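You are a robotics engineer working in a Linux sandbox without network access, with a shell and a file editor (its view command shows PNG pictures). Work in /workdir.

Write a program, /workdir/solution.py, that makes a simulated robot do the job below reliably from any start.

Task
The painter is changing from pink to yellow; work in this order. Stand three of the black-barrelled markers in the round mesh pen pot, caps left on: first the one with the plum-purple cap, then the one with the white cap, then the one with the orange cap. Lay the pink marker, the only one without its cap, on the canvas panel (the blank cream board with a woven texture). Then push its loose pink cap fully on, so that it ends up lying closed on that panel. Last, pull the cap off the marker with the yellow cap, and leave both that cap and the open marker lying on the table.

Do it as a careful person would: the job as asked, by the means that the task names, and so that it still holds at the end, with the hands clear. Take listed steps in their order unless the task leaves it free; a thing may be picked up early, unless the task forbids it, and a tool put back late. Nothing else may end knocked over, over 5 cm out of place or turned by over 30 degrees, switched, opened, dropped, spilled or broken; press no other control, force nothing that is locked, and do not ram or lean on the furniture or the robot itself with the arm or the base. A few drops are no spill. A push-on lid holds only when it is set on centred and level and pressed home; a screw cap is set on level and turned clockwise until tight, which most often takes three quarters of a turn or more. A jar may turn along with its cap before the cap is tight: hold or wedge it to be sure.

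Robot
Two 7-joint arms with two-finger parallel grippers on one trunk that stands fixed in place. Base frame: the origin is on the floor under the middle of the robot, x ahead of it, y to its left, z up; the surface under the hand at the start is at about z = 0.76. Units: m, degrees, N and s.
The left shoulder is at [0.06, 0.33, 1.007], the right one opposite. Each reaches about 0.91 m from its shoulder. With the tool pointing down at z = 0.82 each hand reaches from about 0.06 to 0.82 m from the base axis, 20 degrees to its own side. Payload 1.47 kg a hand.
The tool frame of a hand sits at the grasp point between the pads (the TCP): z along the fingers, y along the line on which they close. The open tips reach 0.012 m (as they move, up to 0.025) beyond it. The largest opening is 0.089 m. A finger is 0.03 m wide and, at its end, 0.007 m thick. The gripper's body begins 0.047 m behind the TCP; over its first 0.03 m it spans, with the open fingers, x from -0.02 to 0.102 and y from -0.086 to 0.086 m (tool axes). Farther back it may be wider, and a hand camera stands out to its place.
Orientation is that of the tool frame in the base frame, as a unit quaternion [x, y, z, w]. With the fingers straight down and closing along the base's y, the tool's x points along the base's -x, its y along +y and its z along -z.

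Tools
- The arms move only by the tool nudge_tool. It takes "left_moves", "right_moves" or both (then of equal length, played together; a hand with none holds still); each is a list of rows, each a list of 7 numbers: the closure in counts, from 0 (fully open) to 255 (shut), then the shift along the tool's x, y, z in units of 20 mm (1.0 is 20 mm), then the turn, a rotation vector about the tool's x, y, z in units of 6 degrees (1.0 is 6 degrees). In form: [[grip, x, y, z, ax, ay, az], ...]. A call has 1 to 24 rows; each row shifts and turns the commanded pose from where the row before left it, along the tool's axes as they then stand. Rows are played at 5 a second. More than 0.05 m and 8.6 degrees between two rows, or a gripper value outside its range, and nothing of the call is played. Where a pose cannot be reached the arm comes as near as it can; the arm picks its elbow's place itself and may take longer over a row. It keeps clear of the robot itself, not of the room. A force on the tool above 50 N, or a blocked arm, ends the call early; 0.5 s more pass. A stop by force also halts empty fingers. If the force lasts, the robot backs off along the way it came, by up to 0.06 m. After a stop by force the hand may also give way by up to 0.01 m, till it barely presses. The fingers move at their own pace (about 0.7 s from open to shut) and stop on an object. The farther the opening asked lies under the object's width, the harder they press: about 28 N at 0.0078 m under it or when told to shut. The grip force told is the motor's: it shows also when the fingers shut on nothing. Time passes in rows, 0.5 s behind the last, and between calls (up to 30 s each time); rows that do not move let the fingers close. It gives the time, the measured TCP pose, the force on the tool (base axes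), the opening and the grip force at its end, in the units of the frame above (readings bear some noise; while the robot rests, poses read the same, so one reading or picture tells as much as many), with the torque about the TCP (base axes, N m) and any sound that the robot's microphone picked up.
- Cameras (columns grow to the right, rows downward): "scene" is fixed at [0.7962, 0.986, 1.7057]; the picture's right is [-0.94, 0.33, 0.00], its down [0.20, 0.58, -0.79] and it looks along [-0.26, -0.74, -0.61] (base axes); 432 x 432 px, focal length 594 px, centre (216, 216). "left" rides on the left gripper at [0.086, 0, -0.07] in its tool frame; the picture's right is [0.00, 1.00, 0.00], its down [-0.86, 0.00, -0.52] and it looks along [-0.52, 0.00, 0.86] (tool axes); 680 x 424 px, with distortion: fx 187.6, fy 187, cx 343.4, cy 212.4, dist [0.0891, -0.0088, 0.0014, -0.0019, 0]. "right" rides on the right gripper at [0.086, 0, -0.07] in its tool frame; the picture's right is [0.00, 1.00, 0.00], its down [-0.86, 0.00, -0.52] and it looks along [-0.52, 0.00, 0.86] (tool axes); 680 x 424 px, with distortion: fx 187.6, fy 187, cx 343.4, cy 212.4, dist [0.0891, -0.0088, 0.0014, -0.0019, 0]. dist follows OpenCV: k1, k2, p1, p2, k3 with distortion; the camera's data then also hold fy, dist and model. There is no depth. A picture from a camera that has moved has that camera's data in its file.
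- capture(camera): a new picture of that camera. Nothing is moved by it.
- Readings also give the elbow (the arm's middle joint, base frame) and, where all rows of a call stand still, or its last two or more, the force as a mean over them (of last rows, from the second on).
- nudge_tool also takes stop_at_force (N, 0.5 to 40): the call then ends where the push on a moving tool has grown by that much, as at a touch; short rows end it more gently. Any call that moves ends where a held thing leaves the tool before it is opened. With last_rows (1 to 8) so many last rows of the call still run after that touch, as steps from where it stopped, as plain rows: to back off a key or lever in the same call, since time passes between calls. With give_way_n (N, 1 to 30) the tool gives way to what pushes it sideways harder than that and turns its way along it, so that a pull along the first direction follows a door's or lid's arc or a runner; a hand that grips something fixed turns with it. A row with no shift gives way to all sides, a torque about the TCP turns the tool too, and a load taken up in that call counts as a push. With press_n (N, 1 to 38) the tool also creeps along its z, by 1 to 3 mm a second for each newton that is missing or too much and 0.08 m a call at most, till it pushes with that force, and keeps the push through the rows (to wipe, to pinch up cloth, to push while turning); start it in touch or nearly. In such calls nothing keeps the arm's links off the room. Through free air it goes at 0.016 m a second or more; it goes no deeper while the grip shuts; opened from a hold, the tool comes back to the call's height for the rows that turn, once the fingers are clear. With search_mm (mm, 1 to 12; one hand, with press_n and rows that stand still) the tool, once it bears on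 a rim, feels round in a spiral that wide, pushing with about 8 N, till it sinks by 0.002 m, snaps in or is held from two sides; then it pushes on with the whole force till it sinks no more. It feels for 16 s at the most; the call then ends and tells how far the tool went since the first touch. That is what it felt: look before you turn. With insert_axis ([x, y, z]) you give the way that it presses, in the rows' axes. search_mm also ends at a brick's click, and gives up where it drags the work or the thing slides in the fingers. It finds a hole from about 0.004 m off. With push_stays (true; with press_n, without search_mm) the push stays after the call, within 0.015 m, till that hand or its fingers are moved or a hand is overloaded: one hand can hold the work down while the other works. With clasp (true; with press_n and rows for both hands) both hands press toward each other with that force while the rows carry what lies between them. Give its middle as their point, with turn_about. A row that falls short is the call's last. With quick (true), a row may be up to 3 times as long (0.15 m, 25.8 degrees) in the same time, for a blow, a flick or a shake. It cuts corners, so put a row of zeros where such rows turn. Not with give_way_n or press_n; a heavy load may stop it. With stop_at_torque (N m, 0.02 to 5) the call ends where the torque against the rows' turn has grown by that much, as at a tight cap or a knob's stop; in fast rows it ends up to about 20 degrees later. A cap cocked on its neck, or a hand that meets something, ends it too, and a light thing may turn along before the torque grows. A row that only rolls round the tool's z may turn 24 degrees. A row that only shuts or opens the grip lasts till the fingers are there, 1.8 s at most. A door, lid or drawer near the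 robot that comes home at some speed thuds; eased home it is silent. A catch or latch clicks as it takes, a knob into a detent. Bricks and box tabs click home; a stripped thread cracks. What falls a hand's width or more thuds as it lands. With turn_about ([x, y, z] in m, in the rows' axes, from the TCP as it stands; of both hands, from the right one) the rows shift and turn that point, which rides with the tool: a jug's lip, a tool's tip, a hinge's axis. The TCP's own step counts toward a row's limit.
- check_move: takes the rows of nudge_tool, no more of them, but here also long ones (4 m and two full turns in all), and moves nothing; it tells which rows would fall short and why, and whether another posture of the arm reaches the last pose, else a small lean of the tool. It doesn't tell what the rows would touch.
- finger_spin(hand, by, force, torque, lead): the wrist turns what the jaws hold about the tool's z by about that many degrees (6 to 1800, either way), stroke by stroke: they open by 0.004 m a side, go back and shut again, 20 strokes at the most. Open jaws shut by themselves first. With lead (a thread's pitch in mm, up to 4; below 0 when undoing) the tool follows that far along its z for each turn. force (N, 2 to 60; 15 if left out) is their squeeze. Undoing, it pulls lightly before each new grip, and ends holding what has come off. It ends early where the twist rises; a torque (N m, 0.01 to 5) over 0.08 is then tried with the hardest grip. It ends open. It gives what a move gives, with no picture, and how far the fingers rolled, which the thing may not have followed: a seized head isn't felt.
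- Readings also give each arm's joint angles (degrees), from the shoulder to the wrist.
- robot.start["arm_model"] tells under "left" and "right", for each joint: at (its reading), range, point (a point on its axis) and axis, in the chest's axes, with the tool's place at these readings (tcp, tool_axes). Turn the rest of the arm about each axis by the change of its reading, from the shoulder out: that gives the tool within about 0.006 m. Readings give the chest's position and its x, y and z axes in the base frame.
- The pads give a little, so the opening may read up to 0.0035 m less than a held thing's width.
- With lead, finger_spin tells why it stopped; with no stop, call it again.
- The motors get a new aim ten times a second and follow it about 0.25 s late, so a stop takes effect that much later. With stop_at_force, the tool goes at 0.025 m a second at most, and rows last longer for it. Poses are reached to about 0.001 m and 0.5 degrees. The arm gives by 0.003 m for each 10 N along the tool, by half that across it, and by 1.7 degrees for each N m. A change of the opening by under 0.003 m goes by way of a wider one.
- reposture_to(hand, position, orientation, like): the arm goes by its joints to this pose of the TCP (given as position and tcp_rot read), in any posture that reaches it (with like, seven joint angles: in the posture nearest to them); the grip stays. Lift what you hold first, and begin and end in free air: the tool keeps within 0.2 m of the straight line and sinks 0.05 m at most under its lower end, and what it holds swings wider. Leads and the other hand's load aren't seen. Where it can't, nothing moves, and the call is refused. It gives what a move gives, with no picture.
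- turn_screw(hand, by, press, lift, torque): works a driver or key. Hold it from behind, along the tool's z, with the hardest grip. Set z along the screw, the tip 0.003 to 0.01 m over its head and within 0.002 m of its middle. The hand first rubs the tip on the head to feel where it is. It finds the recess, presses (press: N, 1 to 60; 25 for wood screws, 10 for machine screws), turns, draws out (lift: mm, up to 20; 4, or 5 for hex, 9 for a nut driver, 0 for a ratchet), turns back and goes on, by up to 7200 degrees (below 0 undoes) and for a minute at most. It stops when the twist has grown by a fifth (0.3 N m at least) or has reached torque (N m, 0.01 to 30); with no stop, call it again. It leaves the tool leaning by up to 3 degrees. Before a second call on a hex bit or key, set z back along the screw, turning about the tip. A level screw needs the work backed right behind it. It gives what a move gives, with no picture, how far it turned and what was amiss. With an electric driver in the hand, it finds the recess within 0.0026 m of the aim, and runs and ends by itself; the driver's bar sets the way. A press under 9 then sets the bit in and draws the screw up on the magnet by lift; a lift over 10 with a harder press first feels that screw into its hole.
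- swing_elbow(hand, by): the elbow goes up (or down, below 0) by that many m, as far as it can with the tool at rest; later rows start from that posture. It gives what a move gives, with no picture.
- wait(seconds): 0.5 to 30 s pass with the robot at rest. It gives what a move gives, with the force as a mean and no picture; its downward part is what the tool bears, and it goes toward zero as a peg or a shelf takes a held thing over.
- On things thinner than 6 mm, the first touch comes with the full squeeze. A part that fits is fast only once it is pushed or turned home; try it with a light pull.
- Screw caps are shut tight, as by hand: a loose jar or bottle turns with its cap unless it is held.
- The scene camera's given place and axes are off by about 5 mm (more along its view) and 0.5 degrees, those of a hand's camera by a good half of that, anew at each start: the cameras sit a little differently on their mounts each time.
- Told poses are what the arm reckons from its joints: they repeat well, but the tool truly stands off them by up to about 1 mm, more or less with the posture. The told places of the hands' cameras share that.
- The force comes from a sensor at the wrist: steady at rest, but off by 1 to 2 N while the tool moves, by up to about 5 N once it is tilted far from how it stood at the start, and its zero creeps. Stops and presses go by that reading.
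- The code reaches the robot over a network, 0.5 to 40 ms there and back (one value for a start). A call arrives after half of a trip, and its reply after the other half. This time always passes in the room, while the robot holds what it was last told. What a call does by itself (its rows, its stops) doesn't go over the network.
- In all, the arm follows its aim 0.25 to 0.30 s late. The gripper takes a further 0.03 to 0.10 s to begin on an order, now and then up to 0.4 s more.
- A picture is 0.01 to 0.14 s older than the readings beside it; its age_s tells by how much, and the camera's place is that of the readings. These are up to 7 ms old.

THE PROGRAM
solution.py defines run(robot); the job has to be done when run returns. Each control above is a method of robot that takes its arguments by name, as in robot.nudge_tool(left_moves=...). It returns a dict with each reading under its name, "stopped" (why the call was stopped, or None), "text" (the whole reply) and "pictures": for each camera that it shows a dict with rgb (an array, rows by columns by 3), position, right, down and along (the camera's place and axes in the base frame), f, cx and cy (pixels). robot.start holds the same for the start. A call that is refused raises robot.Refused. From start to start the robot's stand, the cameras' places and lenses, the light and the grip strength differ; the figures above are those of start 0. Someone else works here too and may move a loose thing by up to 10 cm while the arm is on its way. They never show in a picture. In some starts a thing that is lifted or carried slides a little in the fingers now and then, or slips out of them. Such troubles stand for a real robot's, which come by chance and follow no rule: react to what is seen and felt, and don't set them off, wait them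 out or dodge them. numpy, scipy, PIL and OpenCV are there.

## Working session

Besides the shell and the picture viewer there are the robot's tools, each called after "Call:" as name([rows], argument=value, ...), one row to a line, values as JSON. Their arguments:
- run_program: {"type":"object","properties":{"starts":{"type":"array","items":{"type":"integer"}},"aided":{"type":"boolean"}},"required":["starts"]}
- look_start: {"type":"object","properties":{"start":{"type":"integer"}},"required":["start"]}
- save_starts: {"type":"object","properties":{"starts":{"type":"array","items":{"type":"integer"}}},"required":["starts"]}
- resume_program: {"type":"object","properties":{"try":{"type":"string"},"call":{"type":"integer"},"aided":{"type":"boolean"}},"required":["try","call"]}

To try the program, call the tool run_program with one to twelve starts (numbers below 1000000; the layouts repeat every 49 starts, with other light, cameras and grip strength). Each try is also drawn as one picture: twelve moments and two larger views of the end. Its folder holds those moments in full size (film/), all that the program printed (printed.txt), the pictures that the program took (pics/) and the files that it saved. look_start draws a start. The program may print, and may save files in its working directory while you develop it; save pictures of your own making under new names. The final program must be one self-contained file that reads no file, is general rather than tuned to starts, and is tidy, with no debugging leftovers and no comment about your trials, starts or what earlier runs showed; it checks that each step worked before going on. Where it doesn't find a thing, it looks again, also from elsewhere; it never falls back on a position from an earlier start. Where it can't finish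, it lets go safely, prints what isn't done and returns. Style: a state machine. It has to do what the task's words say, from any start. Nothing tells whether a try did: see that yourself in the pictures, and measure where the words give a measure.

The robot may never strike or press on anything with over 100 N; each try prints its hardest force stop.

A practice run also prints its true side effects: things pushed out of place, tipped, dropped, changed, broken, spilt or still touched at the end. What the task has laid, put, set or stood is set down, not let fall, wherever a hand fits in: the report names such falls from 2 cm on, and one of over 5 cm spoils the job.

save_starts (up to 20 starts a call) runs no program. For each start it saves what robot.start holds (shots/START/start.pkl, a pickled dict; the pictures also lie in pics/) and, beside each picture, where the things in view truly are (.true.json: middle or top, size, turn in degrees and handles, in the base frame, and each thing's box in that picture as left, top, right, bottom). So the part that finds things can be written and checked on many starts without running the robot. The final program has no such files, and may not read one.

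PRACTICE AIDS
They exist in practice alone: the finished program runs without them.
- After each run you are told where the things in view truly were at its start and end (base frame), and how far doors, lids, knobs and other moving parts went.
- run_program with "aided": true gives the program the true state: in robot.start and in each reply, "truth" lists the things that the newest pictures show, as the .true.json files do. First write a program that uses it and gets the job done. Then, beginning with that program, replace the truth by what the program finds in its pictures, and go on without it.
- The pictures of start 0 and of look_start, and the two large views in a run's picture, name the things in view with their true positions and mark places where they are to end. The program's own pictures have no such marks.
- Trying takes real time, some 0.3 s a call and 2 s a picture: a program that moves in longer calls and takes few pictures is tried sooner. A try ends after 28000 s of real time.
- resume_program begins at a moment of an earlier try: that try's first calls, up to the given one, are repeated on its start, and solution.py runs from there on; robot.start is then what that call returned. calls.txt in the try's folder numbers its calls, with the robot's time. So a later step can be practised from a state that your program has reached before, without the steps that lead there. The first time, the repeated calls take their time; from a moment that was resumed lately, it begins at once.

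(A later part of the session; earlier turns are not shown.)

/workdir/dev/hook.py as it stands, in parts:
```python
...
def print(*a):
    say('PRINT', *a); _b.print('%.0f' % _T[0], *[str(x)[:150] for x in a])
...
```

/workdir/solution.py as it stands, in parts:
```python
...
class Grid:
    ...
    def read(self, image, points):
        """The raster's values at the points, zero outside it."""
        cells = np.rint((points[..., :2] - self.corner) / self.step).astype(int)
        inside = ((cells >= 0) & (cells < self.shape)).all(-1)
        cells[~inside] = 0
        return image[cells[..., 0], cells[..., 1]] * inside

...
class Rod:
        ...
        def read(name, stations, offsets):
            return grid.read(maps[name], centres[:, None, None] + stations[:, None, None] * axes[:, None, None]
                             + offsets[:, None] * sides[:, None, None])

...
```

Call:
run_program(starts=[299989,299984,490011,490028,490012,490033,490040,490045,784017,784036,784048,784023], aided=false)

```text
start 299989: the program ran to its end; ended at 597 s after 277 calls; force stops 0; side effects: none; picture: runs/019_start299989/film.png
truly, at the start (base frame, m): plum paint marker middle [0.594, 0.113, 0.767], turned -125.0 degrees; pen pot middle [0.43, -0.1, 0.809], turned -90.0 degrees; white paint marker middle [0.608, 0.099, 0.768], turned -155.0 degrees; orange paint marker middle [0.698, -0.144, 0.767], turned -123.0 degrees; pink paint marker middle [0.656, -0.039, 0.766], turned -110.0 degrees; small canvas panel middle [0.38, 0.15, 0.762], turned -90.0 degrees; yellow paint marker middle [0.693, -0.094, 0.767], turned -123.0 degrees; painting table top [0.67, 0.05, 0.76], turned -90.0 degrees; plum marker cap middle [0.613, 0.157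, 0.769], turned -126.0 degrees; white marker cap middle [0.625, 0.144, 0.769], turned -155.0 degrees; blank watercolour card middle [0.55, 0.385, 0.761], its own corners [[0.495, 0.418, 0.76], [0.5, 0.345, 0.76], [0.605, 0.352, 0.76], [0.6, 0.426, 0.76]], 100% lying open
truly, at the end (base frame, m): plum paint marker middle [0.43, -0.104, 0.819], turned -18.0 degrees; pen pot middle [0.43, -0.1, 0.809], turned -90.0 degrees; white paint marker middle [0.44, -0.114, 0.822], turned 8.0 degrees; orange paint marker middle [0.414, -0.1, 0.823], turned 46.0 degrees; pink paint marker middle [0.383, 0.147, 0.771], turned -57.0 degrees; small canvas panel middle [0.38, 0.15, 0.762], turned -90.0 degrees; yellow paint marker middle [0.363, -0.402, 0.766], turned -91.0 degrees; painting table top [0.67, 0.05, 0.76], turned -90.0 degrees; yellow marker cap middle [0.363, -0.301, 0.767], turned -3.0 degrees; title card middle [0.525, -0.525, 0.762], its own corners [[0.485, -0.463, 0.76], [0.489, -0.59, 0.76], [0.565, -0.587, 0.76], [0.561, -0.46, 0.76]], 100% lying open; eraser middle [0.55, -0.42, 0.766], turned -164.0 degrees; blank watercolour card middle [0.55, 0.385, 0.761], its own corners [[0.495, 0.418, 0.76], [0.5, 0.345, 0.76], [0.605, 0.352, 0.76], [0.6, 0.426, 0.76]], 100% lying open; daisy sketch card middle [0.54, -0.335, 0.762], its own corners [[0.491, -0.294, 0.76], [0.484, -0.367, 0.76], [0.589, -0.376, 0.76], [0.595, -0.303, 0.76]], 100% lying open; pink marker cap middle [0.383, 0.195, 0.772], turned -92.0 degrees; drawing pencil middle [0.64, -0.48, 0.764], turned -78.0 degrees; white marker cap middle [0.426, -0.131, 0.865], turned 8.0 degrees
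The job is done.

start 299984: the program ran to its end; ended at 590 s after 275 calls; force stops 0; side effects: none; picture: runs/019_start299984/film.png
truly, at the start (base frame, m): plum paint marker middle [0.594, 0.163, 0.767], turned -125.0 degrees; pen pot middle [0.43, -0.05, 0.809], turned -90.0 degrees; white paint marker middle [0.608, 0.149, 0.768], turned -155.0 degrees; orange paint marker middle [0.698, -0.094, 0.767], turned -123.0 degrees; pink paint marker middle [0.656, 0.011, 0.766], turned -110.0 degrees; small canvas panel middle [0.38, 0.2, 0.762], turned -90.0 degrees; yellow paint marker middle [0.693, -0.044, 0.767], turned -123.0 degrees; painting table top [0.67, 0.1, 0.76], turned -90.0 degrees; daisy sketch card middle [0.54, -0.285, 0.762], its own corners [[0.491, -0.244, 0.76], [0.484, -0.317, 0.76], [0.589, -0.326, 0.76], [0.595, -0.253, 0.76]], 100% lying open; paper test strip middle [0.612, -0.081, 0.761], its own corners [[0.599, -0.002, 0.76], [0.604, -0.16, 0.76], [0.626, -0.159, 0.76], [0.62, -0.002, 0.76]], 100% lying open; plum marker cap middle [0.613, 0.207, 0.769], turned -126.0 degrees; white marker cap middle [0.625, 0.194, 0.769], turned -155.0 degrees; eraser middle [0.55, -0.37, 0.766], turned -164.0 degrees; stained backing sheet middle [0.626, 0.13, 0.76], its own corners [[0.516, 0.235, 0.76], [0.494, 0.055, 0.761], [0.737, 0.025, 0.761], [0.759, 0.206, 0.76]], 100% lying open
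truly, at the end (base frame, m): plum paint marker middle [0.423, -0.061, 0.823], turned 14.0 degrees; pen pot middle [0.43, -0.05, 0.809], turned -90.0 degrees; white paint marker middle [0.437, -0.064, 0.823], turned 84.0 degrees; orange paint marker middle [0.411, -0.053, 0.824], turned 73.0 degrees; pink paint marker middle [0.382, 0.195, 0.771], turned -93.0 degrees; small canvas panel middle [0.38, 0.2, 0.762], turned -90.0 degrees; yellow paint marker middle [0.403, -0.362, 0.766], turned -106.0 degrees; painting table top [0.67, 0.1, 0.76], turned -90.0 degrees; title card middle [0.525, -0.475, 0.762], its own corners [[0.485, -0.413, 0.76], [0.489, -0.54, 0.76], [0.565, -0.537, 0.76], [0.561, -0.41, 0.76]], 100% lying open; blank watercolour card middle [0.55, 0.435, 0.761], its own corners [[0.495, 0.468, 0.76], [0.5, 0.395, 0.76], [0.605, 0.402, 0.76], [0.6, 0.476, 0.76]], 100% lying open; eraser middle [0.55, -0.37, 0.766], turned -164.0 degrees; yellow marker cap middle [0.43, -0.265, 0.767], turned -17.0 degrees; pink marker cap middle [0.382, 0.243, 0.772], turned -89.0 degrees; ink pad middle [0.56, -0.625, 0.768], turned -90.0 degrees; daisy sketch card middle [0.54, -0.285, 0.762], its own corners [[0.491, -0.244, 0.76], [0.484, -0.317, 0.76], [0.589, -0.326, 0.76], [0.595, -0.253, 0.76]], 100% lying open; drawing pencil middle [0.64, -0.43, 0.764], turned -78.0 degrees
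The job is done.

start 490011: the program ran to its end; ended at 632 s after 294 calls; force stops 0; side effects: none; picture: runs/019_start490011/film.png
truly, at the start (base frame, m): plum paint marker middle [0.594, 0.112, 0.767], turned -125.0 degrees; pen pot middle [0.43, -0.1, 0.809], turned -90.0 degrees; white paint marker middle [0.608, 0.099, 0.768], turned -155.0 degrees; orange paint marker middle [0.698, -0.144, 0.767], turned -123.0 degrees; pink paint marker middle [0.656, -0.039, 0.766], turned -110.0 degrees; small canvas panel middle [0.38, 0.15, 0.762], turned -90.0 degrees; yellow paint marker middle [0.693, -0.094, 0.767], turned -123.0 degrees; painting table top [0.67, 0.05, 0.76], turned -90.0 degrees; plum marker cap middle [0.613, 0.157, 0.769], turned -126.0 degrees
truly, at the end (base frame, m): plum paint marker middle [0.426, -0.109, 0.822], turned -17.0 degrees; pen pot middle [0.43, -0.1, 0.809], turned -90.0 degrees; white paint marker middle [0.44, -0.116, 0.822], turned 12.0 degrees; orange paint marker middle [0.414, -0.101, 0.824], turned 16.0 degrees; pink paint marker middle [0.383, 0.146, 0.771], turned -152.0 degrees; small canvas panel middle [0.38, 0.15, 0.762], turned -90.0 degrees; yellow paint marker middle [0.362, -0.401, 0.766], turned -90.0 degrees; painting table top [0.67, 0.05, 0.76], turned -90.0 degrees; yellow marker cap middle [0.363, -0.302, 0.767], turned -2.0 degrees; title card middle [0.525, -0.525, 0.762], its own corners [[0.485, -0.463, 0.76], [0.489, -0.59, 0.76], [0.565, -0.587, 0.76], [0.561, -0.46, 0.76]], 100% lying open; eraser middle [0.55, -0.42, 0.766], turned -164.0 degrees; blank watercolour card middle [0.55, 0.385, 0.761], its own corners [[0.495, 0.418, 0.76], [0.5, 0.344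, 0.76], [0.605, 0.352, 0.76], [0.6, 0.425, 0.76]], 100% lying open; daisy sketch card middle [0.54, -0.335, 0.762], its own corners [[0.491, -0.294, 0.76], [0.484, -0.367, 0.76], [0.589, -0.376, 0.76], [0.595, -0.303, 0.76]], 100% lying open; pink marker cap middle [0.383, 0.194, 0.772], turned -88.0 degrees; drawing pencil middle [0.64, -0.48, 0.764], turned -78.0 degrees; white marker cap middle [0.425, -0.131, 0.865], turned 12.0 degrees
Setback (stand the orange marker in the pot): the fingers did not get down beside the capped orange marker
The job is done.

start 490028: the program ran to its end; ended at 586 s after 278 calls; force stops 0; side effects: none; picture: runs/019_start490028/film.png
truly, at the start (base frame, m): plum paint marker middle [0.594, 0.162, 0.767], turned -125.0 degrees; pen pot middle [0.43, -0.05, 0.809], turned -90.0 degrees; white paint marker middle [0.608, 0.149, 0.768], turned -155.0 degrees; orange paint marker middle [0.698, -0.094, 0.767], turned -123.0 degrees; pink paint marker middle [0.656, 0.011, 0.766], turned -110.0 degrees; small canvas panel middle [0.38, 0.2, 0.762], turned -90.0 degrees; yellow paint marker middle [0.693, -0.044, 0.767], turned -123.0 degrees; painting table top [0.67, 0.1, 0.76], turned -90.0 degrees; daisy sketch card middle [0.54, -0.285, 0.762], its own corners [[0.491, -0.244, 0.76], [0.484, -0.317, 0.76], [0.589, -0.326, 0.76], [0.595, -0.253, 0.76]], 100% lying open; plum marker cap middle [0.613, 0.207, 0.769], turned -126.0 degrees; white marker cap middle [0.625, 0.194, 0.769], turned -155.0 degrees; paper test strip middle [0.612, -0.081, 0.761], its own corners [[0.599, -0.002, 0.76], [0.604, -0.16, 0.76], [0.626, -0.16, 0.76], [0.62, -0.002, 0.76]], 100% lying open; stained backing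 sheet middle [0.626, 0.13, 0.76], its own corners [[0.516, 0.235, 0.76], [0.494, 0.055, 0.761], [0.737, 0.025, 0.761], [0.759, 0.205, 0.76]], 100% lying open; dark blue marker cap middle [0.642, 0.278, 0.767], turned -37.0 degrees; pink marker cap middle [0.628, 0.061, 0.768], turned 147.0 degrees; eraser middle [0.55, -0.37, 0.766], turned -164.0 degrees
truly, at the end (base frame, m): plum paint marker middle [0.425, -0.062, 0.823], turned 10.0 degrees; pen pot middle [0.43, -0.05, 0.809], turned -90.0 degrees; white paint marker middle [0.438, -0.067, 0.823], turned 74.0 degrees; orange paint marker middle [0.412, -0.055, 0.824], turned 72.0 degrees; pink paint marker middle [0.38, 0.195, 0.771], turned -145.0 degrees; small canvas panel middle [0.38, 0.2, 0.762], turned -90.0 degrees; yellow paint marker middle [0.404, -0.36, 0.766], turned -107.0 degrees; painting table top [0.67, 0.1, 0.76], turned -90.0 degrees; title card middle [0.525, -0.475, 0.762], its own corners [[0.485, -0.413, 0.76], [0.489, -0.54, 0.76], [0.565, -0.537, 0.76], [0.561, -0.41, 0.76]], 100% lying open; blank watercolour card middle [0.55, 0.435, 0.761], its own corners [[0.495, 0.468, 0.76], [0.5, 0.394, 0.76], [0.605, 0.402, 0.76], [0.6, 0.475, 0.76]], 100% lying open; eraser middle [0.55, -0.37, 0.766], turned -164.0 degrees; yellow marker cap middle [0.433, -0.263, 0.767], turned -18.0 degrees; pink marker cap middle [0.38, 0.244, 0.772], turned -87.0 degrees; ink pad middle [0.56, -0.625, 0.768], turned -90.0 degrees; daisy sketch card middle [0.54, -0.285, 0.762], its own corners [[0.491, -0.244, 0.76], [0.484, -0.317, 0.76], [0.589, -0.326, 0.76], [0.595, -0.253, 0.76]], 100% lying open; drawing pencil middle [0.64, -0.43, 0.764], turned -78.0 degrees
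The job is done.

start 490012: the program ran to its end; ended at 617 s after 291 calls; force stops 0; side effects: none; picture: runs/019_start490012/film.png
truly, at the start (base frame, m): plum paint marker middle [0.644, 0.162, 0.767], turned -125.0 degrees; pen pot middle [0.48, -0.05, 0.809], turned -90.0 degrees; white paint marker middle [0.658, 0.149, 0.768], turned -155.0 degrees; orange paint marker middle [0.748, -0.094, 0.767], turned -123.0 degrees; pink paint marker middle [0.706, 0.011, 0.766], turned -110.0 degrees; small canvas panel middle [0.43, 0.2, 0.762], turned -90.0 degrees; yellow paint marker middle [0.743, -0.044, 0.767], turned -123.0 degrees; painting table top [0.72, 0.1, 0.76], turned -90.0 degrees; daisy sketch card middle [0.59, -0.285, 0.762], its own corners [[0.541, -0.244, 0.76], [0.534, -0.317, 0.76], [0.639, -0.326, 0.76], [0.645, -0.253, 0.76]], 100% lying open
truly, at the end (base frame, m): plum paint marker middle [0.479, -0.066, 0.824], turned 28.0 degrees; pen pot middle [0.48, -0.05, 0.809], turned -90.0 degrees; white paint marker middle [0.494, -0.062, 0.824], turned 88.0 degrees; orange paint marker middle [0.465, -0.062, 0.824], turned 81.0 degrees; pink paint marker middle [0.431, 0.196, 0.771], turned -90.0 degrees; small canvas panel middle [0.43, 0.2, 0.762], turned -90.0 degrees; yellow paint marker middle [0.442, -0.361, 0.766], turned -91.0 degrees; painting table top [0.72, 0.1, 0.76], turned -90.0 degrees; title card middle [0.575, -0.475, 0.762], its own corners [[0.535, -0.413, 0.76], [0.539, -0.54, 0.76], [0.615, -0.537, 0.76], [0.611, -0.41, 0.76]], 100% lying open; yellow marker cap middle [0.444, -0.261, 0.767], turned -2.0 degrees; pink marker cap middle [0.431, 0.244, 0.772], turned -90.0 degrees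; blank watercolour card middle [0.6, 0.435, 0.761], its own corners [[0.545, 0.468, 0.76], [0.55, 0.394, 0.76], [0.655, 0.402, 0.76], [0.65, 0.475, 0.76]], 100% lying open; eraser middle [0.6, -0.37, 0.766], turned -164.0 degrees; ink pad middle [0.61, -0.625, 0.768], turned -90.0 degrees; daisy sketch card middle [0.59, -0.285, 0.762], its own corners [[0.541, -0.244, 0.76], [0.534, -0.317, 0.76], [0.639, -0.326, 0.76], [0.645, -0.253, 0.76]], 100% lying open; drawing pencil middle [0.69, -0.43, 0.764], turned -78.0 degrees
The job is done.

start 490033: the program ran to its end; ended at 593 s after 275 calls; force stops 0; side effects: none; picture: runs/019_start490033/film.png
truly, at the start (base frame, m): plum paint marker middle [0.644, 0.112, 0.767], turned -125.0 degrees; pen pot middle [0.48, -0.1, 0.809], turned -90.0 degrees; white paint marker middle [0.658, 0.099, 0.768], turned -155.0 degrees; orange paint marker middle [0.748, -0.144, 0.767], turned -123.0 degrees; pink paint marker middle [0.706, -0.039, 0.766], turned -110.0 degrees; small canvas panel middle [0.43, 0.15, 0.762], turned -90.0 degrees; yellow paint marker middle [0.743, -0.094, 0.767], turned -123.0 degrees; painting table top [0.72, 0.05, 0.76], turned -90.0 degrees
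truly, at the end (base frame, m): plum paint marker middle [0.473, -0.114, 0.824], turned 7.0 degrees; pen pot middle [0.48, -0.1, 0.809], turned -90.0 degrees; white paint marker middle [0.487, -0.118, 0.824], turned 67.0 degrees; orange paint marker middle [0.462, -0.105, 0.824], turned 72.0 degrees; pink paint marker middle [0.434, 0.148, 0.771], turned -47.0 degrees; small canvas panel middle [0.43, 0.15, 0.762], turned -90.0 degrees; yellow paint marker middle [0.442, -0.361, 0.766], turned -76.0 degrees; painting table top [0.72, 0.05, 0.76], turned -90.0 degrees; yellow marker cap middle [0.419, -0.262, 0.767], turned 12.0 degrees; title card middle [0.575, -0.525, 0.762], its own corners [[0.535, -0.463, 0.76], [0.539, -0.59, 0.76], [0.615, -0.587, 0.76], [0.611, -0.46, 0.76]], 100% lying open; eraser middle [0.6, -0.42, 0.766], turned -164.0 degrees; blank watercolour card middle [0.6, 0.385, 0.761], its own corners [[0.545, 0.418, 0.76], [0.55, 0.344, 0.76], [0.655, 0.352, 0.76], [0.65, 0.425, 0.76]], 100% lying open; daisy sketch card middle [0.59, -0.335, 0.762], its own corners [[0.541, -0.294, 0.76], [0.534, -0.367, 0.76], [0.639, -0.376, 0.76], [0.645, -0.303, 0.76]], 100% lying open; pink marker cap middle [0.434, 0.196, 0.772], turned -93.0 degrees; plum marker cap middle [0.464, -0.129, 0.869], turned 7.0 degrees; white marker cap middle [0.477, -0.132, 0.869], turned 67.0 degrees
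The job is done.

start 490040: the program ran to its end; ended at 599 s after 279 calls; force stops 0; side effects: none; picture: runs/019_start490040/film.png
truly, at the start (base frame, m): plum paint marker middle [0.594, 0.112, 0.767], turned -125.0 degrees; pen pot middle [0.43, -0.1, 0.809], turned -90.0 degrees; white paint marker middle [0.608, 0.099, 0.768], turned -155.0 degrees; orange paint marker middle [0.698, -0.144, 0.767], turned -123.0 degrees; pink paint marker middle [0.656, -0.039, 0.766], turned -110.0 degrees; small canvas panel middle [0.38, 0.15, 0.762], turned -90.0 degrees; yellow paint marker middle [0.693, -0.094, 0.767], turned -123.0 degrees; painting table top [0.67, 0.05, 0.76], turned -90.0 degrees; paper test strip middle [0.612, -0.131, 0.761], its own corners [[0.599, -0.052, 0.76], [0.604, -0.21, 0.76], [0.626, -0.21, 0.76], [0.62, -0.052, 0.76]], 100% lying open; daisy sketch card middle [0.54, -0.335, 0.762], its own corners [[0.491, -0.294, 0.76], [0.484, -0.367, 0.76], [0.589, -0.376, 0.76], [0.595, -0.303, 0.76]], 100% lying open; pink marker cap middle [0.628, 0.011, 0.768], turned 147.0 degrees
truly, at the end (base frame, m): plum paint marker middle [0.42, -0.107, 0.822], turned -17.0 degrees; pen pot middle [0.43, -0.1, 0.809], turned -90.0 degrees; white paint marker middle [0.434, -0.113, 0.82], turned 45.0 degrees; orange paint marker middle [0.414, -0.093, 0.823], turned 57.0 degrees; pink paint marker middle [0.383, 0.146, 0.771], turned -11.0 degrees; small canvas panel middle [0.38, 0.149, 0.762], turned -90.0 degrees; yellow paint marker middle [0.362, -0.401, 0.766], turned -91.0 degrees; painting table top [0.67, 0.05, 0.76], turned -90.0 degrees; yellow marker cap middle [0.364, -0.301, 0.767], turned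 -2.0 degrees; title card middle [0.525, -0.525, 0.762], its own corners [[0.485, -0.463, 0.76], [0.489, -0.59, 0.76], [0.565, -0.587, 0.76], [0.561, -0.46, 0.76]], 100% lying open; eraser middle [0.55, -0.42, 0.766], turned -164.0 degrees; blank watercolour card middle [0.55, 0.385, 0.761], its own corners [[0.495, 0.418, 0.76], [0.5, 0.344, 0.76], [0.605, 0.352, 0.76], [0.6, 0.425, 0.76]], 100% lying open; daisy sketch card middle [0.54, -0.335, 0.762], its own corners [[0.491, -0.294, 0.76], [0.484, -0.367, 0.76], [0.589, -0.376, 0.76], [0.595, -0.303, 0.76]], 100% lying open; pink marker cap middle [0.383, 0.195, 0.772], turned -93.0 degrees; drawing pencil middle [0.64, -0.48, 0.764], turned -78.0 degrees; ink pad middle [0.56, -0.675, 0.768], turned -90.0 degrees
The job is done.

start 490045: the program ran to its end; ended at 672 s after 311 calls; force stops 0; side effects: none; picture: runs/019_start490045/film.png
truly, at the start (base frame, m): plum paint marker middle [0.594, 0.113, 0.767], turned -125.0 degrees; pen pot middle [0.43, -0.1, 0.809], turned -90.0 degrees; white paint marker middle [0.608, 0.099, 0.768], turned -155.0 degrees; orange paint marker middle [0.698, -0.144, 0.767], turned -123.0 degrees; pink paint marker middle [0.656, -0.039, 0.766], turned -110.0 degrees; small canvas panel middle [0.38, 0.15, 0.762], turned -90.0 degrees; yellow paint marker middle [0.693, -0.094, 0.767], turned -123.0 degrees; painting table top [0.67, 0.05, 0.76], turned -90.0 degrees; plum marker cap middle [0.613, 0.157, 0.769], turned -126.0 degrees; white marker cap middle [0.625, 0.144, 0.769], turned -155.0 degrees; stained backing sheet middle [0.626, 0.08, 0.76], its own corners [[0.516, 0.185, 0.76], [0.494, 0.005, 0.761], [0.737, -0.025,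 0.761], [0.759, 0.156, 0.76]], 100% lying open
truly, at the end (base frame, m): plum paint marker middle [0.422, -0.114, 0.824], turned -13.0 degrees; pen pot middle [0.43, -0.1, 0.809], turned -90.0 degrees; white paint marker middle [0.436, -0.119, 0.824], turned 47.0 degrees; orange paint marker middle [0.414, -0.101, 0.823], turned 45.0 degrees; pink paint marker middle [0.378, 0.146, 0.771], turned -163.0 degrees; small canvas panel middle [0.38, 0.15, 0.762], turned -90.0 degrees; yellow paint marker middle [0.361, -0.4, 0.766], turned -91.0 degrees; painting table top [0.67, 0.05, 0.76], turned -90.0 degrees; yellow marker cap middle [0.363, -0.3, 0.767], turned -2.0 degrees; title card middle [0.525, -0.525, 0.762], its own corners [[0.485, -0.463, 0.76], [0.489, -0.59, 0.76], [0.565, -0.587, 0.76], [0.561, -0.46, 0.76]], 100% lying open; eraser middle [0.55, -0.42, 0.766], turned -164.0 degrees; blank watercolour card middle [0.55, 0.385, 0.761], its own corners [[0.495, 0.418, 0.76], [0.5, 0.345, 0.76], [0.605, 0.352, 0.76], [0.6, 0.426, 0.76]], 100% lying open; daisy sketch card middle [0.54, -0.335, 0.762], its own corners [[0.491, -0.294, 0.76], [0.484, -0.367, 0.76], [0.589, -0.376, 0.76], [0.595, -0.303, 0.76]], 100% lying open; pink marker cap middle [0.378, 0.194, 0.772], turned -88.0 degrees; drawing pencil middle [0.64, -0.48, 0.764], turned -78.0 degrees; white marker cap middle [0.428, -0.132, 0.87], turned 47.0 degrees
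Setback (stand the white marker in the pot): the capped white marker is not seen standing in the pot
The capped white marker went into the pot and is nowhere else to be seen.
The job is done.

start 784017: the program ran to its end; ended at 617 s after 285 calls; force stops 0; side effects: none; picture: runs/019_start784017/film.png
truly, at the start (base frame, m): plum paint marker middle [0.644, 0.112, 0.767], turned -125.0 degrees; pen pot middle [0.48, -0.1, 0.809], turned -90.0 degrees; white paint marker middle [0.658, 0.099, 0.768], turned -155.0 degrees; orange paint marker middle [0.748, -0.144, 0.767], turned -123.0 degrees; pink paint marker middle [0.706, -0.039, 0.766], turned -110.0 degrees; small canvas panel middle [0.43, 0.15, 0.762], turned -90.0 degrees; yellow paint marker middle [0.743, -0.094, 0.767], turned -123.0 degrees; painting table top [0.72, 0.05, 0.76], turned -90.0 degrees
truly, at the end (base frame, m): plum paint marker middle [0.471, -0.114, 0.824], turned 9.0 degrees; pen pot middle [0.48, -0.1, 0.809], turned -90.0 degrees; white paint marker middle [0.486, -0.116, 0.823], turned 71.0 degrees; orange paint marker middle [0.461, -0.104, 0.824], turned 73.0 degrees; pink paint marker middle [0.431, 0.14, 0.771], turned -44.0 degrees; small canvas panel middle [0.43, 0.15, 0.762], turned -90.0 degrees; yellow paint marker middle [0.418, -0.343, 0.766], turned 104.0 degrees; painting table top [0.72, 0.05, 0.76], turned -90.0 degrees; yellow marker cap middle [0.443, -0.44, 0.767], turned -167.0 degrees; title card middle [0.575, -0.525, 0.762], its own corners [[0.535, -0.463, 0.76], [0.539, -0.59, 0.76], [0.615, -0.587, 0.76], [0.611, -0.46, 0.76]], 100% lying open; eraser middle [0.6, -0.42, 0.766], turned -164.0 degrees;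 daisy sketch card middle [0.59, -0.335, 0.762], its own corners [[0.541, -0.294, 0.76], [0.534, -0.367, 0.76], [0.639, -0.376, 0.76], [0.645, -0.303, 0.76]], 100% lying open; pink marker cap middle [0.431, 0.188, 0.772], turned -93.0 degrees; plum marker cap middle [0.464, -0.129, 0.869], turned 9.0 degrees; white marker cap middle [0.478, -0.132, 0.868], turned 71.0 degrees; orange marker cap middle [0.454, -0.119, 0.869], turned 73.0 degrees
The job is done.

start 784036: the program ran to its end; ended at 596 s after 279 calls; force stops 0; side effects: none; picture: runs/019_start784036/film.png
truly, at the start (base frame, m): plum paint marker middle [0.594, 0.162, 0.767], turned -125.0 degrees; pen pot middle [0.43, -0.05, 0.809], turned -90.0 degrees; white paint marker middle [0.608, 0.149, 0.768], turned -155.0 degrees; orange paint marker middle [0.698, -0.094, 0.767], turned -123.0 degrees; pink paint marker middle [0.656, 0.011, 0.766], turned -110.0 degrees; small canvas panel middle [0.38, 0.2, 0.762], turned -90.0 degrees; yellow paint marker middle [0.693, -0.044, 0.767], turned -123.0 degrees; painting table top [0.67, 0.1, 0.76], turned -90.0 degrees; plum marker cap middle [0.613, 0.207, 0.769], turned -126.0 degrees; daisy sketch card middle [0.54, -0.285, 0.762], its own corners [[0.491, -0.244, 0.76], [0.484, -0.317, 0.76], [0.589, -0.326, 0.76], [0.595, -0.253, 0.76]], 100% lying open; white marker cap middle [0.625, 0.194, 0.769], turned -155.0 degrees; stained backing sheet middle [0.626, 0.13, 0.76], its own corners [[0.516, 0.235, 0.76], [0.494, 0.055, 0.761], [0.737, 0.025, 0.761], [0.759, 0.205, 0.76]], 100% lying open; paper test strip middle [0.612, -0.081, 0.761], its own corners [[0.599, -0.002, 0.76], [0.604, -0.16, 0.76], [0.626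, -0.16, 0.76], [0.62, -0.002, 0.76]], 100% lying open
truly, at the end (base frame, m): plum paint marker middle [0.424, -0.065, 0.824], turned 37.0 degrees; pen pot middle [0.43, -0.05, 0.809], turned -90.0 degrees; white paint marker middle [0.439, -0.065, 0.824], turned 58.0 degrees; orange paint marker middle [0.413, -0.056, 0.824], turned 68.0 degrees; pink paint marker middle [0.381, 0.193, 0.771], turned -82.0 degrees; small canvas panel middle [0.38, 0.2, 0.762], turned -90.0 degrees; yellow paint marker middle [0.421, -0.361, 0.766], turned -91.0 degrees; painting table top [0.67, 0.1, 0.76], turned -90.0 degrees; title card middle [0.525, -0.475, 0.762], its own corners [[0.485, -0.413, 0.76], [0.489, -0.54, 0.76], [0.565, -0.537, 0.76], [0.561, -0.41, 0.76]], 100% lying open; blank watercolour card middle [0.55, 0.435, 0.761], its own corners [[0.495, 0.468, 0.76], [0.5, 0.394, 0.76], [0.605, 0.402, 0.76], [0.6, 0.475, 0.76]], 100% lying open; eraser middle [0.55, -0.37, 0.766], turned -164.0 degrees; yellow marker cap middle [0.423, -0.262, 0.767], turned -3.0 degrees; pink marker cap middle [0.381, 0.241, 0.772], turned -93.0 degrees; ink pad middle [0.56, -0.625, 0.768], turned -90.0 degrees; daisy sketch card middle [0.54, -0.285, 0.762], its own corners [[0.491, -0.244, 0.76], [0.484, -0.317, 0.76], [0.589, -0.326, 0.76], [0.595, -0.253, 0.76]], 100% lying open; drawing pencil middle [0.64, -0.43, 0.764], turned -78.0 degrees
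The job is done.

start 784048: the program ran to its end; ended at 595 s after 277 calls; force stops 0; side effects: none; picture: runs/019_start784048/film.png
truly, at the start (base frame, m): plum paint marker middle [0.594, 0.113, 0.767], turned -125.0 degrees; pen pot middle [0.43, -0.1, 0.809], turned -90.0 degrees; white paint marker middle [0.608, 0.099, 0.768], turned -155.0 degrees; orange paint marker middle [0.698, -0.144, 0.767], turned -123.0 degrees; pink paint marker middle [0.656, -0.039, 0.766], turned -110.0 degrees; small canvas panel middle [0.38, 0.15, 0.762], turned -90.0 degrees; yellow paint marker middle [0.693, -0.094, 0.767], turned -123.0 degrees; painting table top [0.67, 0.05, 0.76], turned -90.0 degrees; plum marker cap middle [0.613, 0.157, 0.769], turned -126.0 degrees; daisy sketch card middle [0.54, -0.335, 0.762], its own corners [[0.491, -0.294, 0.76], [0.484, -0.367, 0.76], [0.589, -0.376, 0.76], [0.595, -0.303, 0.76]], 100% lying open; white marker cap middle [0.625, 0.144, 0.769], turned -155.0 degrees; paper test strip middle [0.612, -0.131, 0.761], its own corners [[0.599, -0.052, 0.76], [0.604, -0.21, 0.76], [0.626, -0.209, 0.76], [0.62, -0.052, 0.76]], 100% lying open; dark blue marker cap middle [0.642, 0.228, 0.767], turned -37.0 degrees; stained backing sheet middle [0.626, 0.08, 0.76], its own corners [[0.516, 0.185, 0.76], [0.494, 0.005, 0.761], [0.737, -0.025, 0.761], [0.759, 0.156, 0.76]], 100% lying open
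truly, at the end (base frame, m): plum paint marker middle [0.421, -0.111, 0.824], turned 20.0 degrees; pen pot middle [0.43, -0.1, 0.809], turned -90.0 degrees; white paint marker middle [0.433, -0.118, 0.824], turned 50.0 degrees; orange paint marker middle [0.412, -0.099, 0.824], turned 53.0 degrees; pink paint marker middle [0.381, 0.141, 0.771], turned -30.0 degrees; small canvas panel middle [0.38, 0.15, 0.762], turned -90.0 degrees; yellow paint marker middle [0.36, -0.399, 0.766], turned -91.0 degrees; painting table top [0.67, 0.05, 0.76], turned -90.0 degrees; title card middle [0.525, -0.525, 0.762], its own corners [[0.485, -0.463, 0.76], [0.489, -0.59, 0.76], [0.565, -0.587, 0.76], [0.561, -0.46, 0.76]], 100% lying open; yellow marker cap middle [0.36, -0.297, 0.767], turned -2.0 degrees; eraser middle [0.55, -0.42, 0.766], turned -164.0 degrees; blank watercolour card middle [0.55, 0.385, 0.761], its own corners [[0.495, 0.418, 0.76], [0.5, 0.345, 0.76], [0.605, 0.352, 0.76], [0.6, 0.426, 0.76]], 100% lying open; daisy sketch card middle [0.54, -0.335, 0.762], its own corners [[0.491, -0.294, 0.76], [0.484, -0.367, 0.76], [0.589, -0.376, 0.76], [0.595, -0.303, 0.76]], 100% lying open; drawing pencil middle [0.64, -0.48, 0.764], turned -78.0 degrees; pink marker cap middle [0.381, 0.189, 0.772], turned -94.0 degrees; white marker cap middle [0.421, -0.13, 0.869], turned 50.0 degrees
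The job is done.

start 784023: the program ran to its end; ended at 602 s after 275 calls; force stops 0; side effects: none; picture: runs/019_start784023/film.png
truly, at the start (base frame, m): plum paint marker middle [0.594, 0.112, 0.767], turned -125.0 degrees; pen pot middle [0.43, -0.1, 0.809], turned -90.0 degrees; white paint marker middle [0.608, 0.099, 0.768], turned -155.0 degrees; orange paint marker middle [0.698, -0.144, 0.767], turned -123.0 degrees; pink paint marker middle [0.656, -0.039, 0.766], turned -110.0 degrees; small canvas panel middle [0.38, 0.15, 0.762], turned -90.0 degrees; yellow paint marker middle [0.693, -0.094, 0.767], turned -123.0 degrees; painting table top [0.67, 0.05, 0.76], turned -90.0 degrees; paper test strip middle [0.612, -0.131, 0.761], its own corners [[0.599, -0.052, 0.76], [0.604, -0.21, 0.76], [0.626, -0.21, 0.76], [0.62, -0.052, 0.76]], 100% lying open; plum marker cap middle [0.613, 0.157, 0.769], turned -126.0 degrees; daisy sketch card middle [0.54, -0.335, 0.762], its own corners [[0.491, -0.294, 0.76], [0.484, -0.367, 0.76], [0.589, -0.376, 0.76], [0.595, -0.303, 0.76]], 100% lying open; white marker cap middle [0.625, 0.144, 0.769], turned -155.0 degrees
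truly, at the end (base frame, m): plum paint marker middle [0.416, -0.108, 0.824], turned -19.0 degrees; pen pot middle [0.43, -0.1, 0.809], turned -90.0 degrees; white paint marker middle [0.427, -0.117, 0.823], turned 12.0 degrees; orange paint marker middle [0.411, -0.095, 0.824], turned 44.0 degrees; pink paint marker middle [0.383, 0.144, 0.771], turned -17.0 degrees; small canvas panel middle [0.38, 0.15, 0.762], turned -90.0 degrees; yellow paint marker middle [0.362, -0.401, 0.766], turned -91.0 degrees; painting table top [0.67, 0.05, 0.76], turned -90.0 degrees; yellow marker cap middle [0.364, -0.301, 0.767], turned -3.0 degrees; title card middle [0.525, -0.525, 0.762], its own corners [[0.485, -0.463, 0.76], [0.489, -0.59, 0.76], [0.565, -0.587, 0.76], [0.561, -0.46, 0.76]], 100% lying open; eraser middle [0.55, -0.42, 0.766], turned -164.0 degrees; blank watercolour card middle [0.55, 0.385, 0.761], its own corners [[0.495, 0.418, 0.76], [0.5, 0.344, 0.76], [0.605, 0.352, 0.76], [0.6, 0.425, 0.76]], 100% lying open; daisy sketch card middle [0.54, -0.335, 0.762], its own corners [[0.491, -0.294, 0.76], [0.484, -0.367, 0.76], [0.589, -0.376, 0.76], [0.595, -0.303, 0.76]], 100% lying open; pink marker cap middle [0.383, 0.192, 0.772], turned -93.0 degrees; drawing pencil middle [0.64, -0.48, 0.764], turned -78.0 degrees; white marker cap middle [0.411, -0.126, 0.868], turned 12.0 degrees
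The job is done.
```

```bash
cd /workdir && wc -l solution.py && python3 -c "import ast;ast.parse(open('solution.py').read());print('ok')" && ls runs | tail -15 && ls runs/019_start490045 && grep -n "open(\|pickle\|imwrite\|truth\|import " solution.py | head -30
```

```text
1813 solution.py
ok
018_start171717
018_start190001
018_start204060
019_start299984
019_start299989
019_start490011
019_start490012
019_start490028
019_start490033
019_start490040
019_start490045
019_start784017
019_start784023
019_start784036
019_start784048
calls.txt
film
film.png
pics
printed.txt
solution.py
8:import math
9:from collections import Counter
10:from contextlib import suppress
11:from dataclasses import dataclass, replace
12:from enum import Enum
13:from functools import partial
15:import cv2
16:import numpy as np
17:from scipy.optimize import least_squares
18:from scipy.spatial.transform import Rotation
```

View /workdir/runs/019_start490045/film.png

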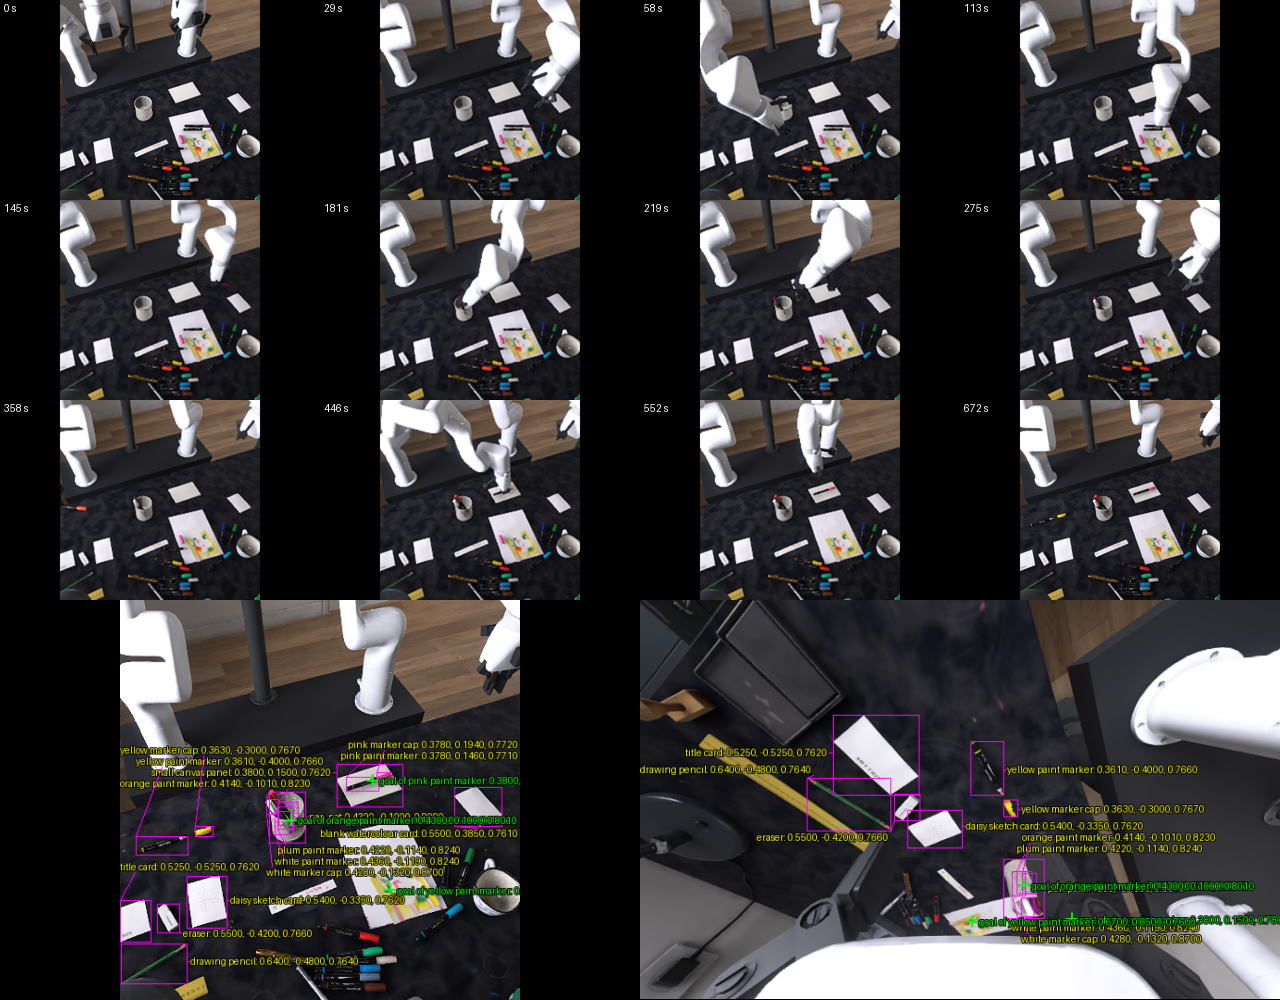

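View /workdir/runs/019_start490011/film.png

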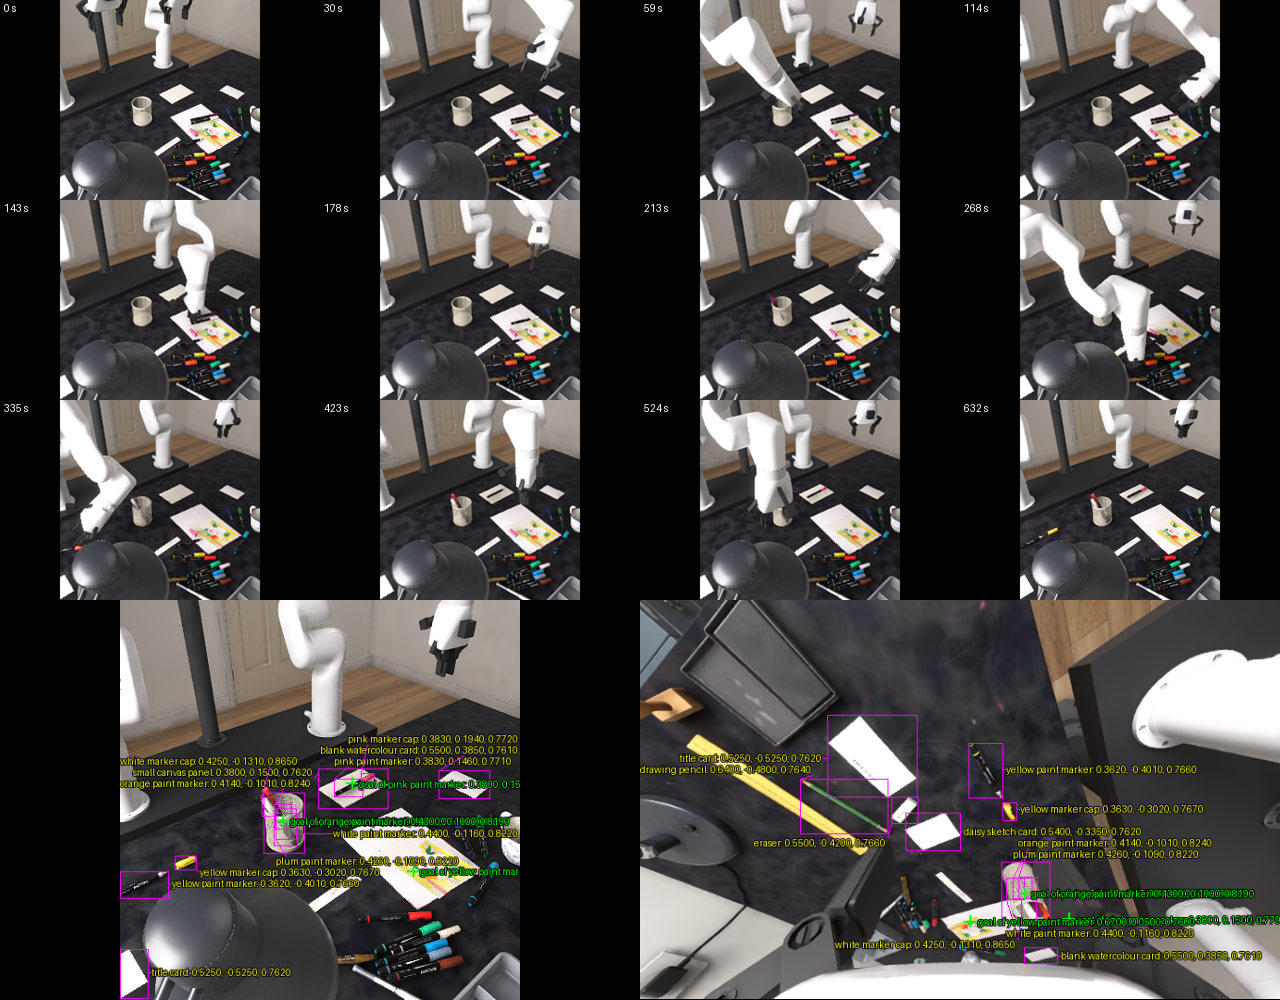

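```bash
cd /workdir && md5sum solution.py runs/019_*/solution.py && for d in runs/019_*; do echo "== $d"; tail -n 4 $d/printed.txt; done
```

```text
62deacc220c8b6aeb0a4095dbbf2448b  solution.py
62deacc220c8b6aeb0a4095dbbf2448b  runs/019_start299984/solution.py
62deacc220c8b6aeb0a4095dbbf2448b  runs/019_start299989/solution.py
62deacc220c8b6aeb0a4095dbbf2448b  runs/019_start490011/solution.py
62deacc220c8b6aeb0a4095dbbf2448b  runs/019_start490012/solution.py
62deacc220c8b6aeb0a4095dbbf2448b  runs/019_start490028/solution.py
62deacc220c8b6aeb0a4095dbbf2448b  runs/019_start490033/solution.py
62deacc220c8b6aeb0a4095dbbf2448b  runs/019_start490040/solution.py
62deacc220c8b6aeb0a4095dbbf2448b  runs/019_start490045/solution.py
62deacc220c8b6aeb0a4095dbbf2448b  runs/019_start784017/solution.py
62deacc220c8b6aeb0a4095dbbf2448b  runs/019_start784023/solution.py
62deacc220c8b6aeb0a4095dbbf2448b  runs/019_start784036/solution.py
62deacc220c8b6aeb0a4095dbbf2448b  runs/019_start784048/solution.py
== runs/019_start299984
The job is done.
== runs/019_start299989
The job is done.
== runs/019_start490011
Setback (stand the orange marker in the pot): the fingers did not get down beside the capped orange marker
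The job is done.
== runs/019_start490012
The job is done.
== runs/019_start490028
The job is done.
== runs/019_start490033
The job is done.
== runs/019_start490040
The job is done.
== runs/019_start490045
Setback (stand the white marker in the pot): the capped white marker is not seen standing in the pot
The capped white marker went into the pot and is nowhere else to be seen.
The job is done.
== runs/019_start784017
The job is done.
== runs/019_start784023
The job is done.
== runs/019_start784036
The job is done.
== runs/019_start784048
The job is done.
```

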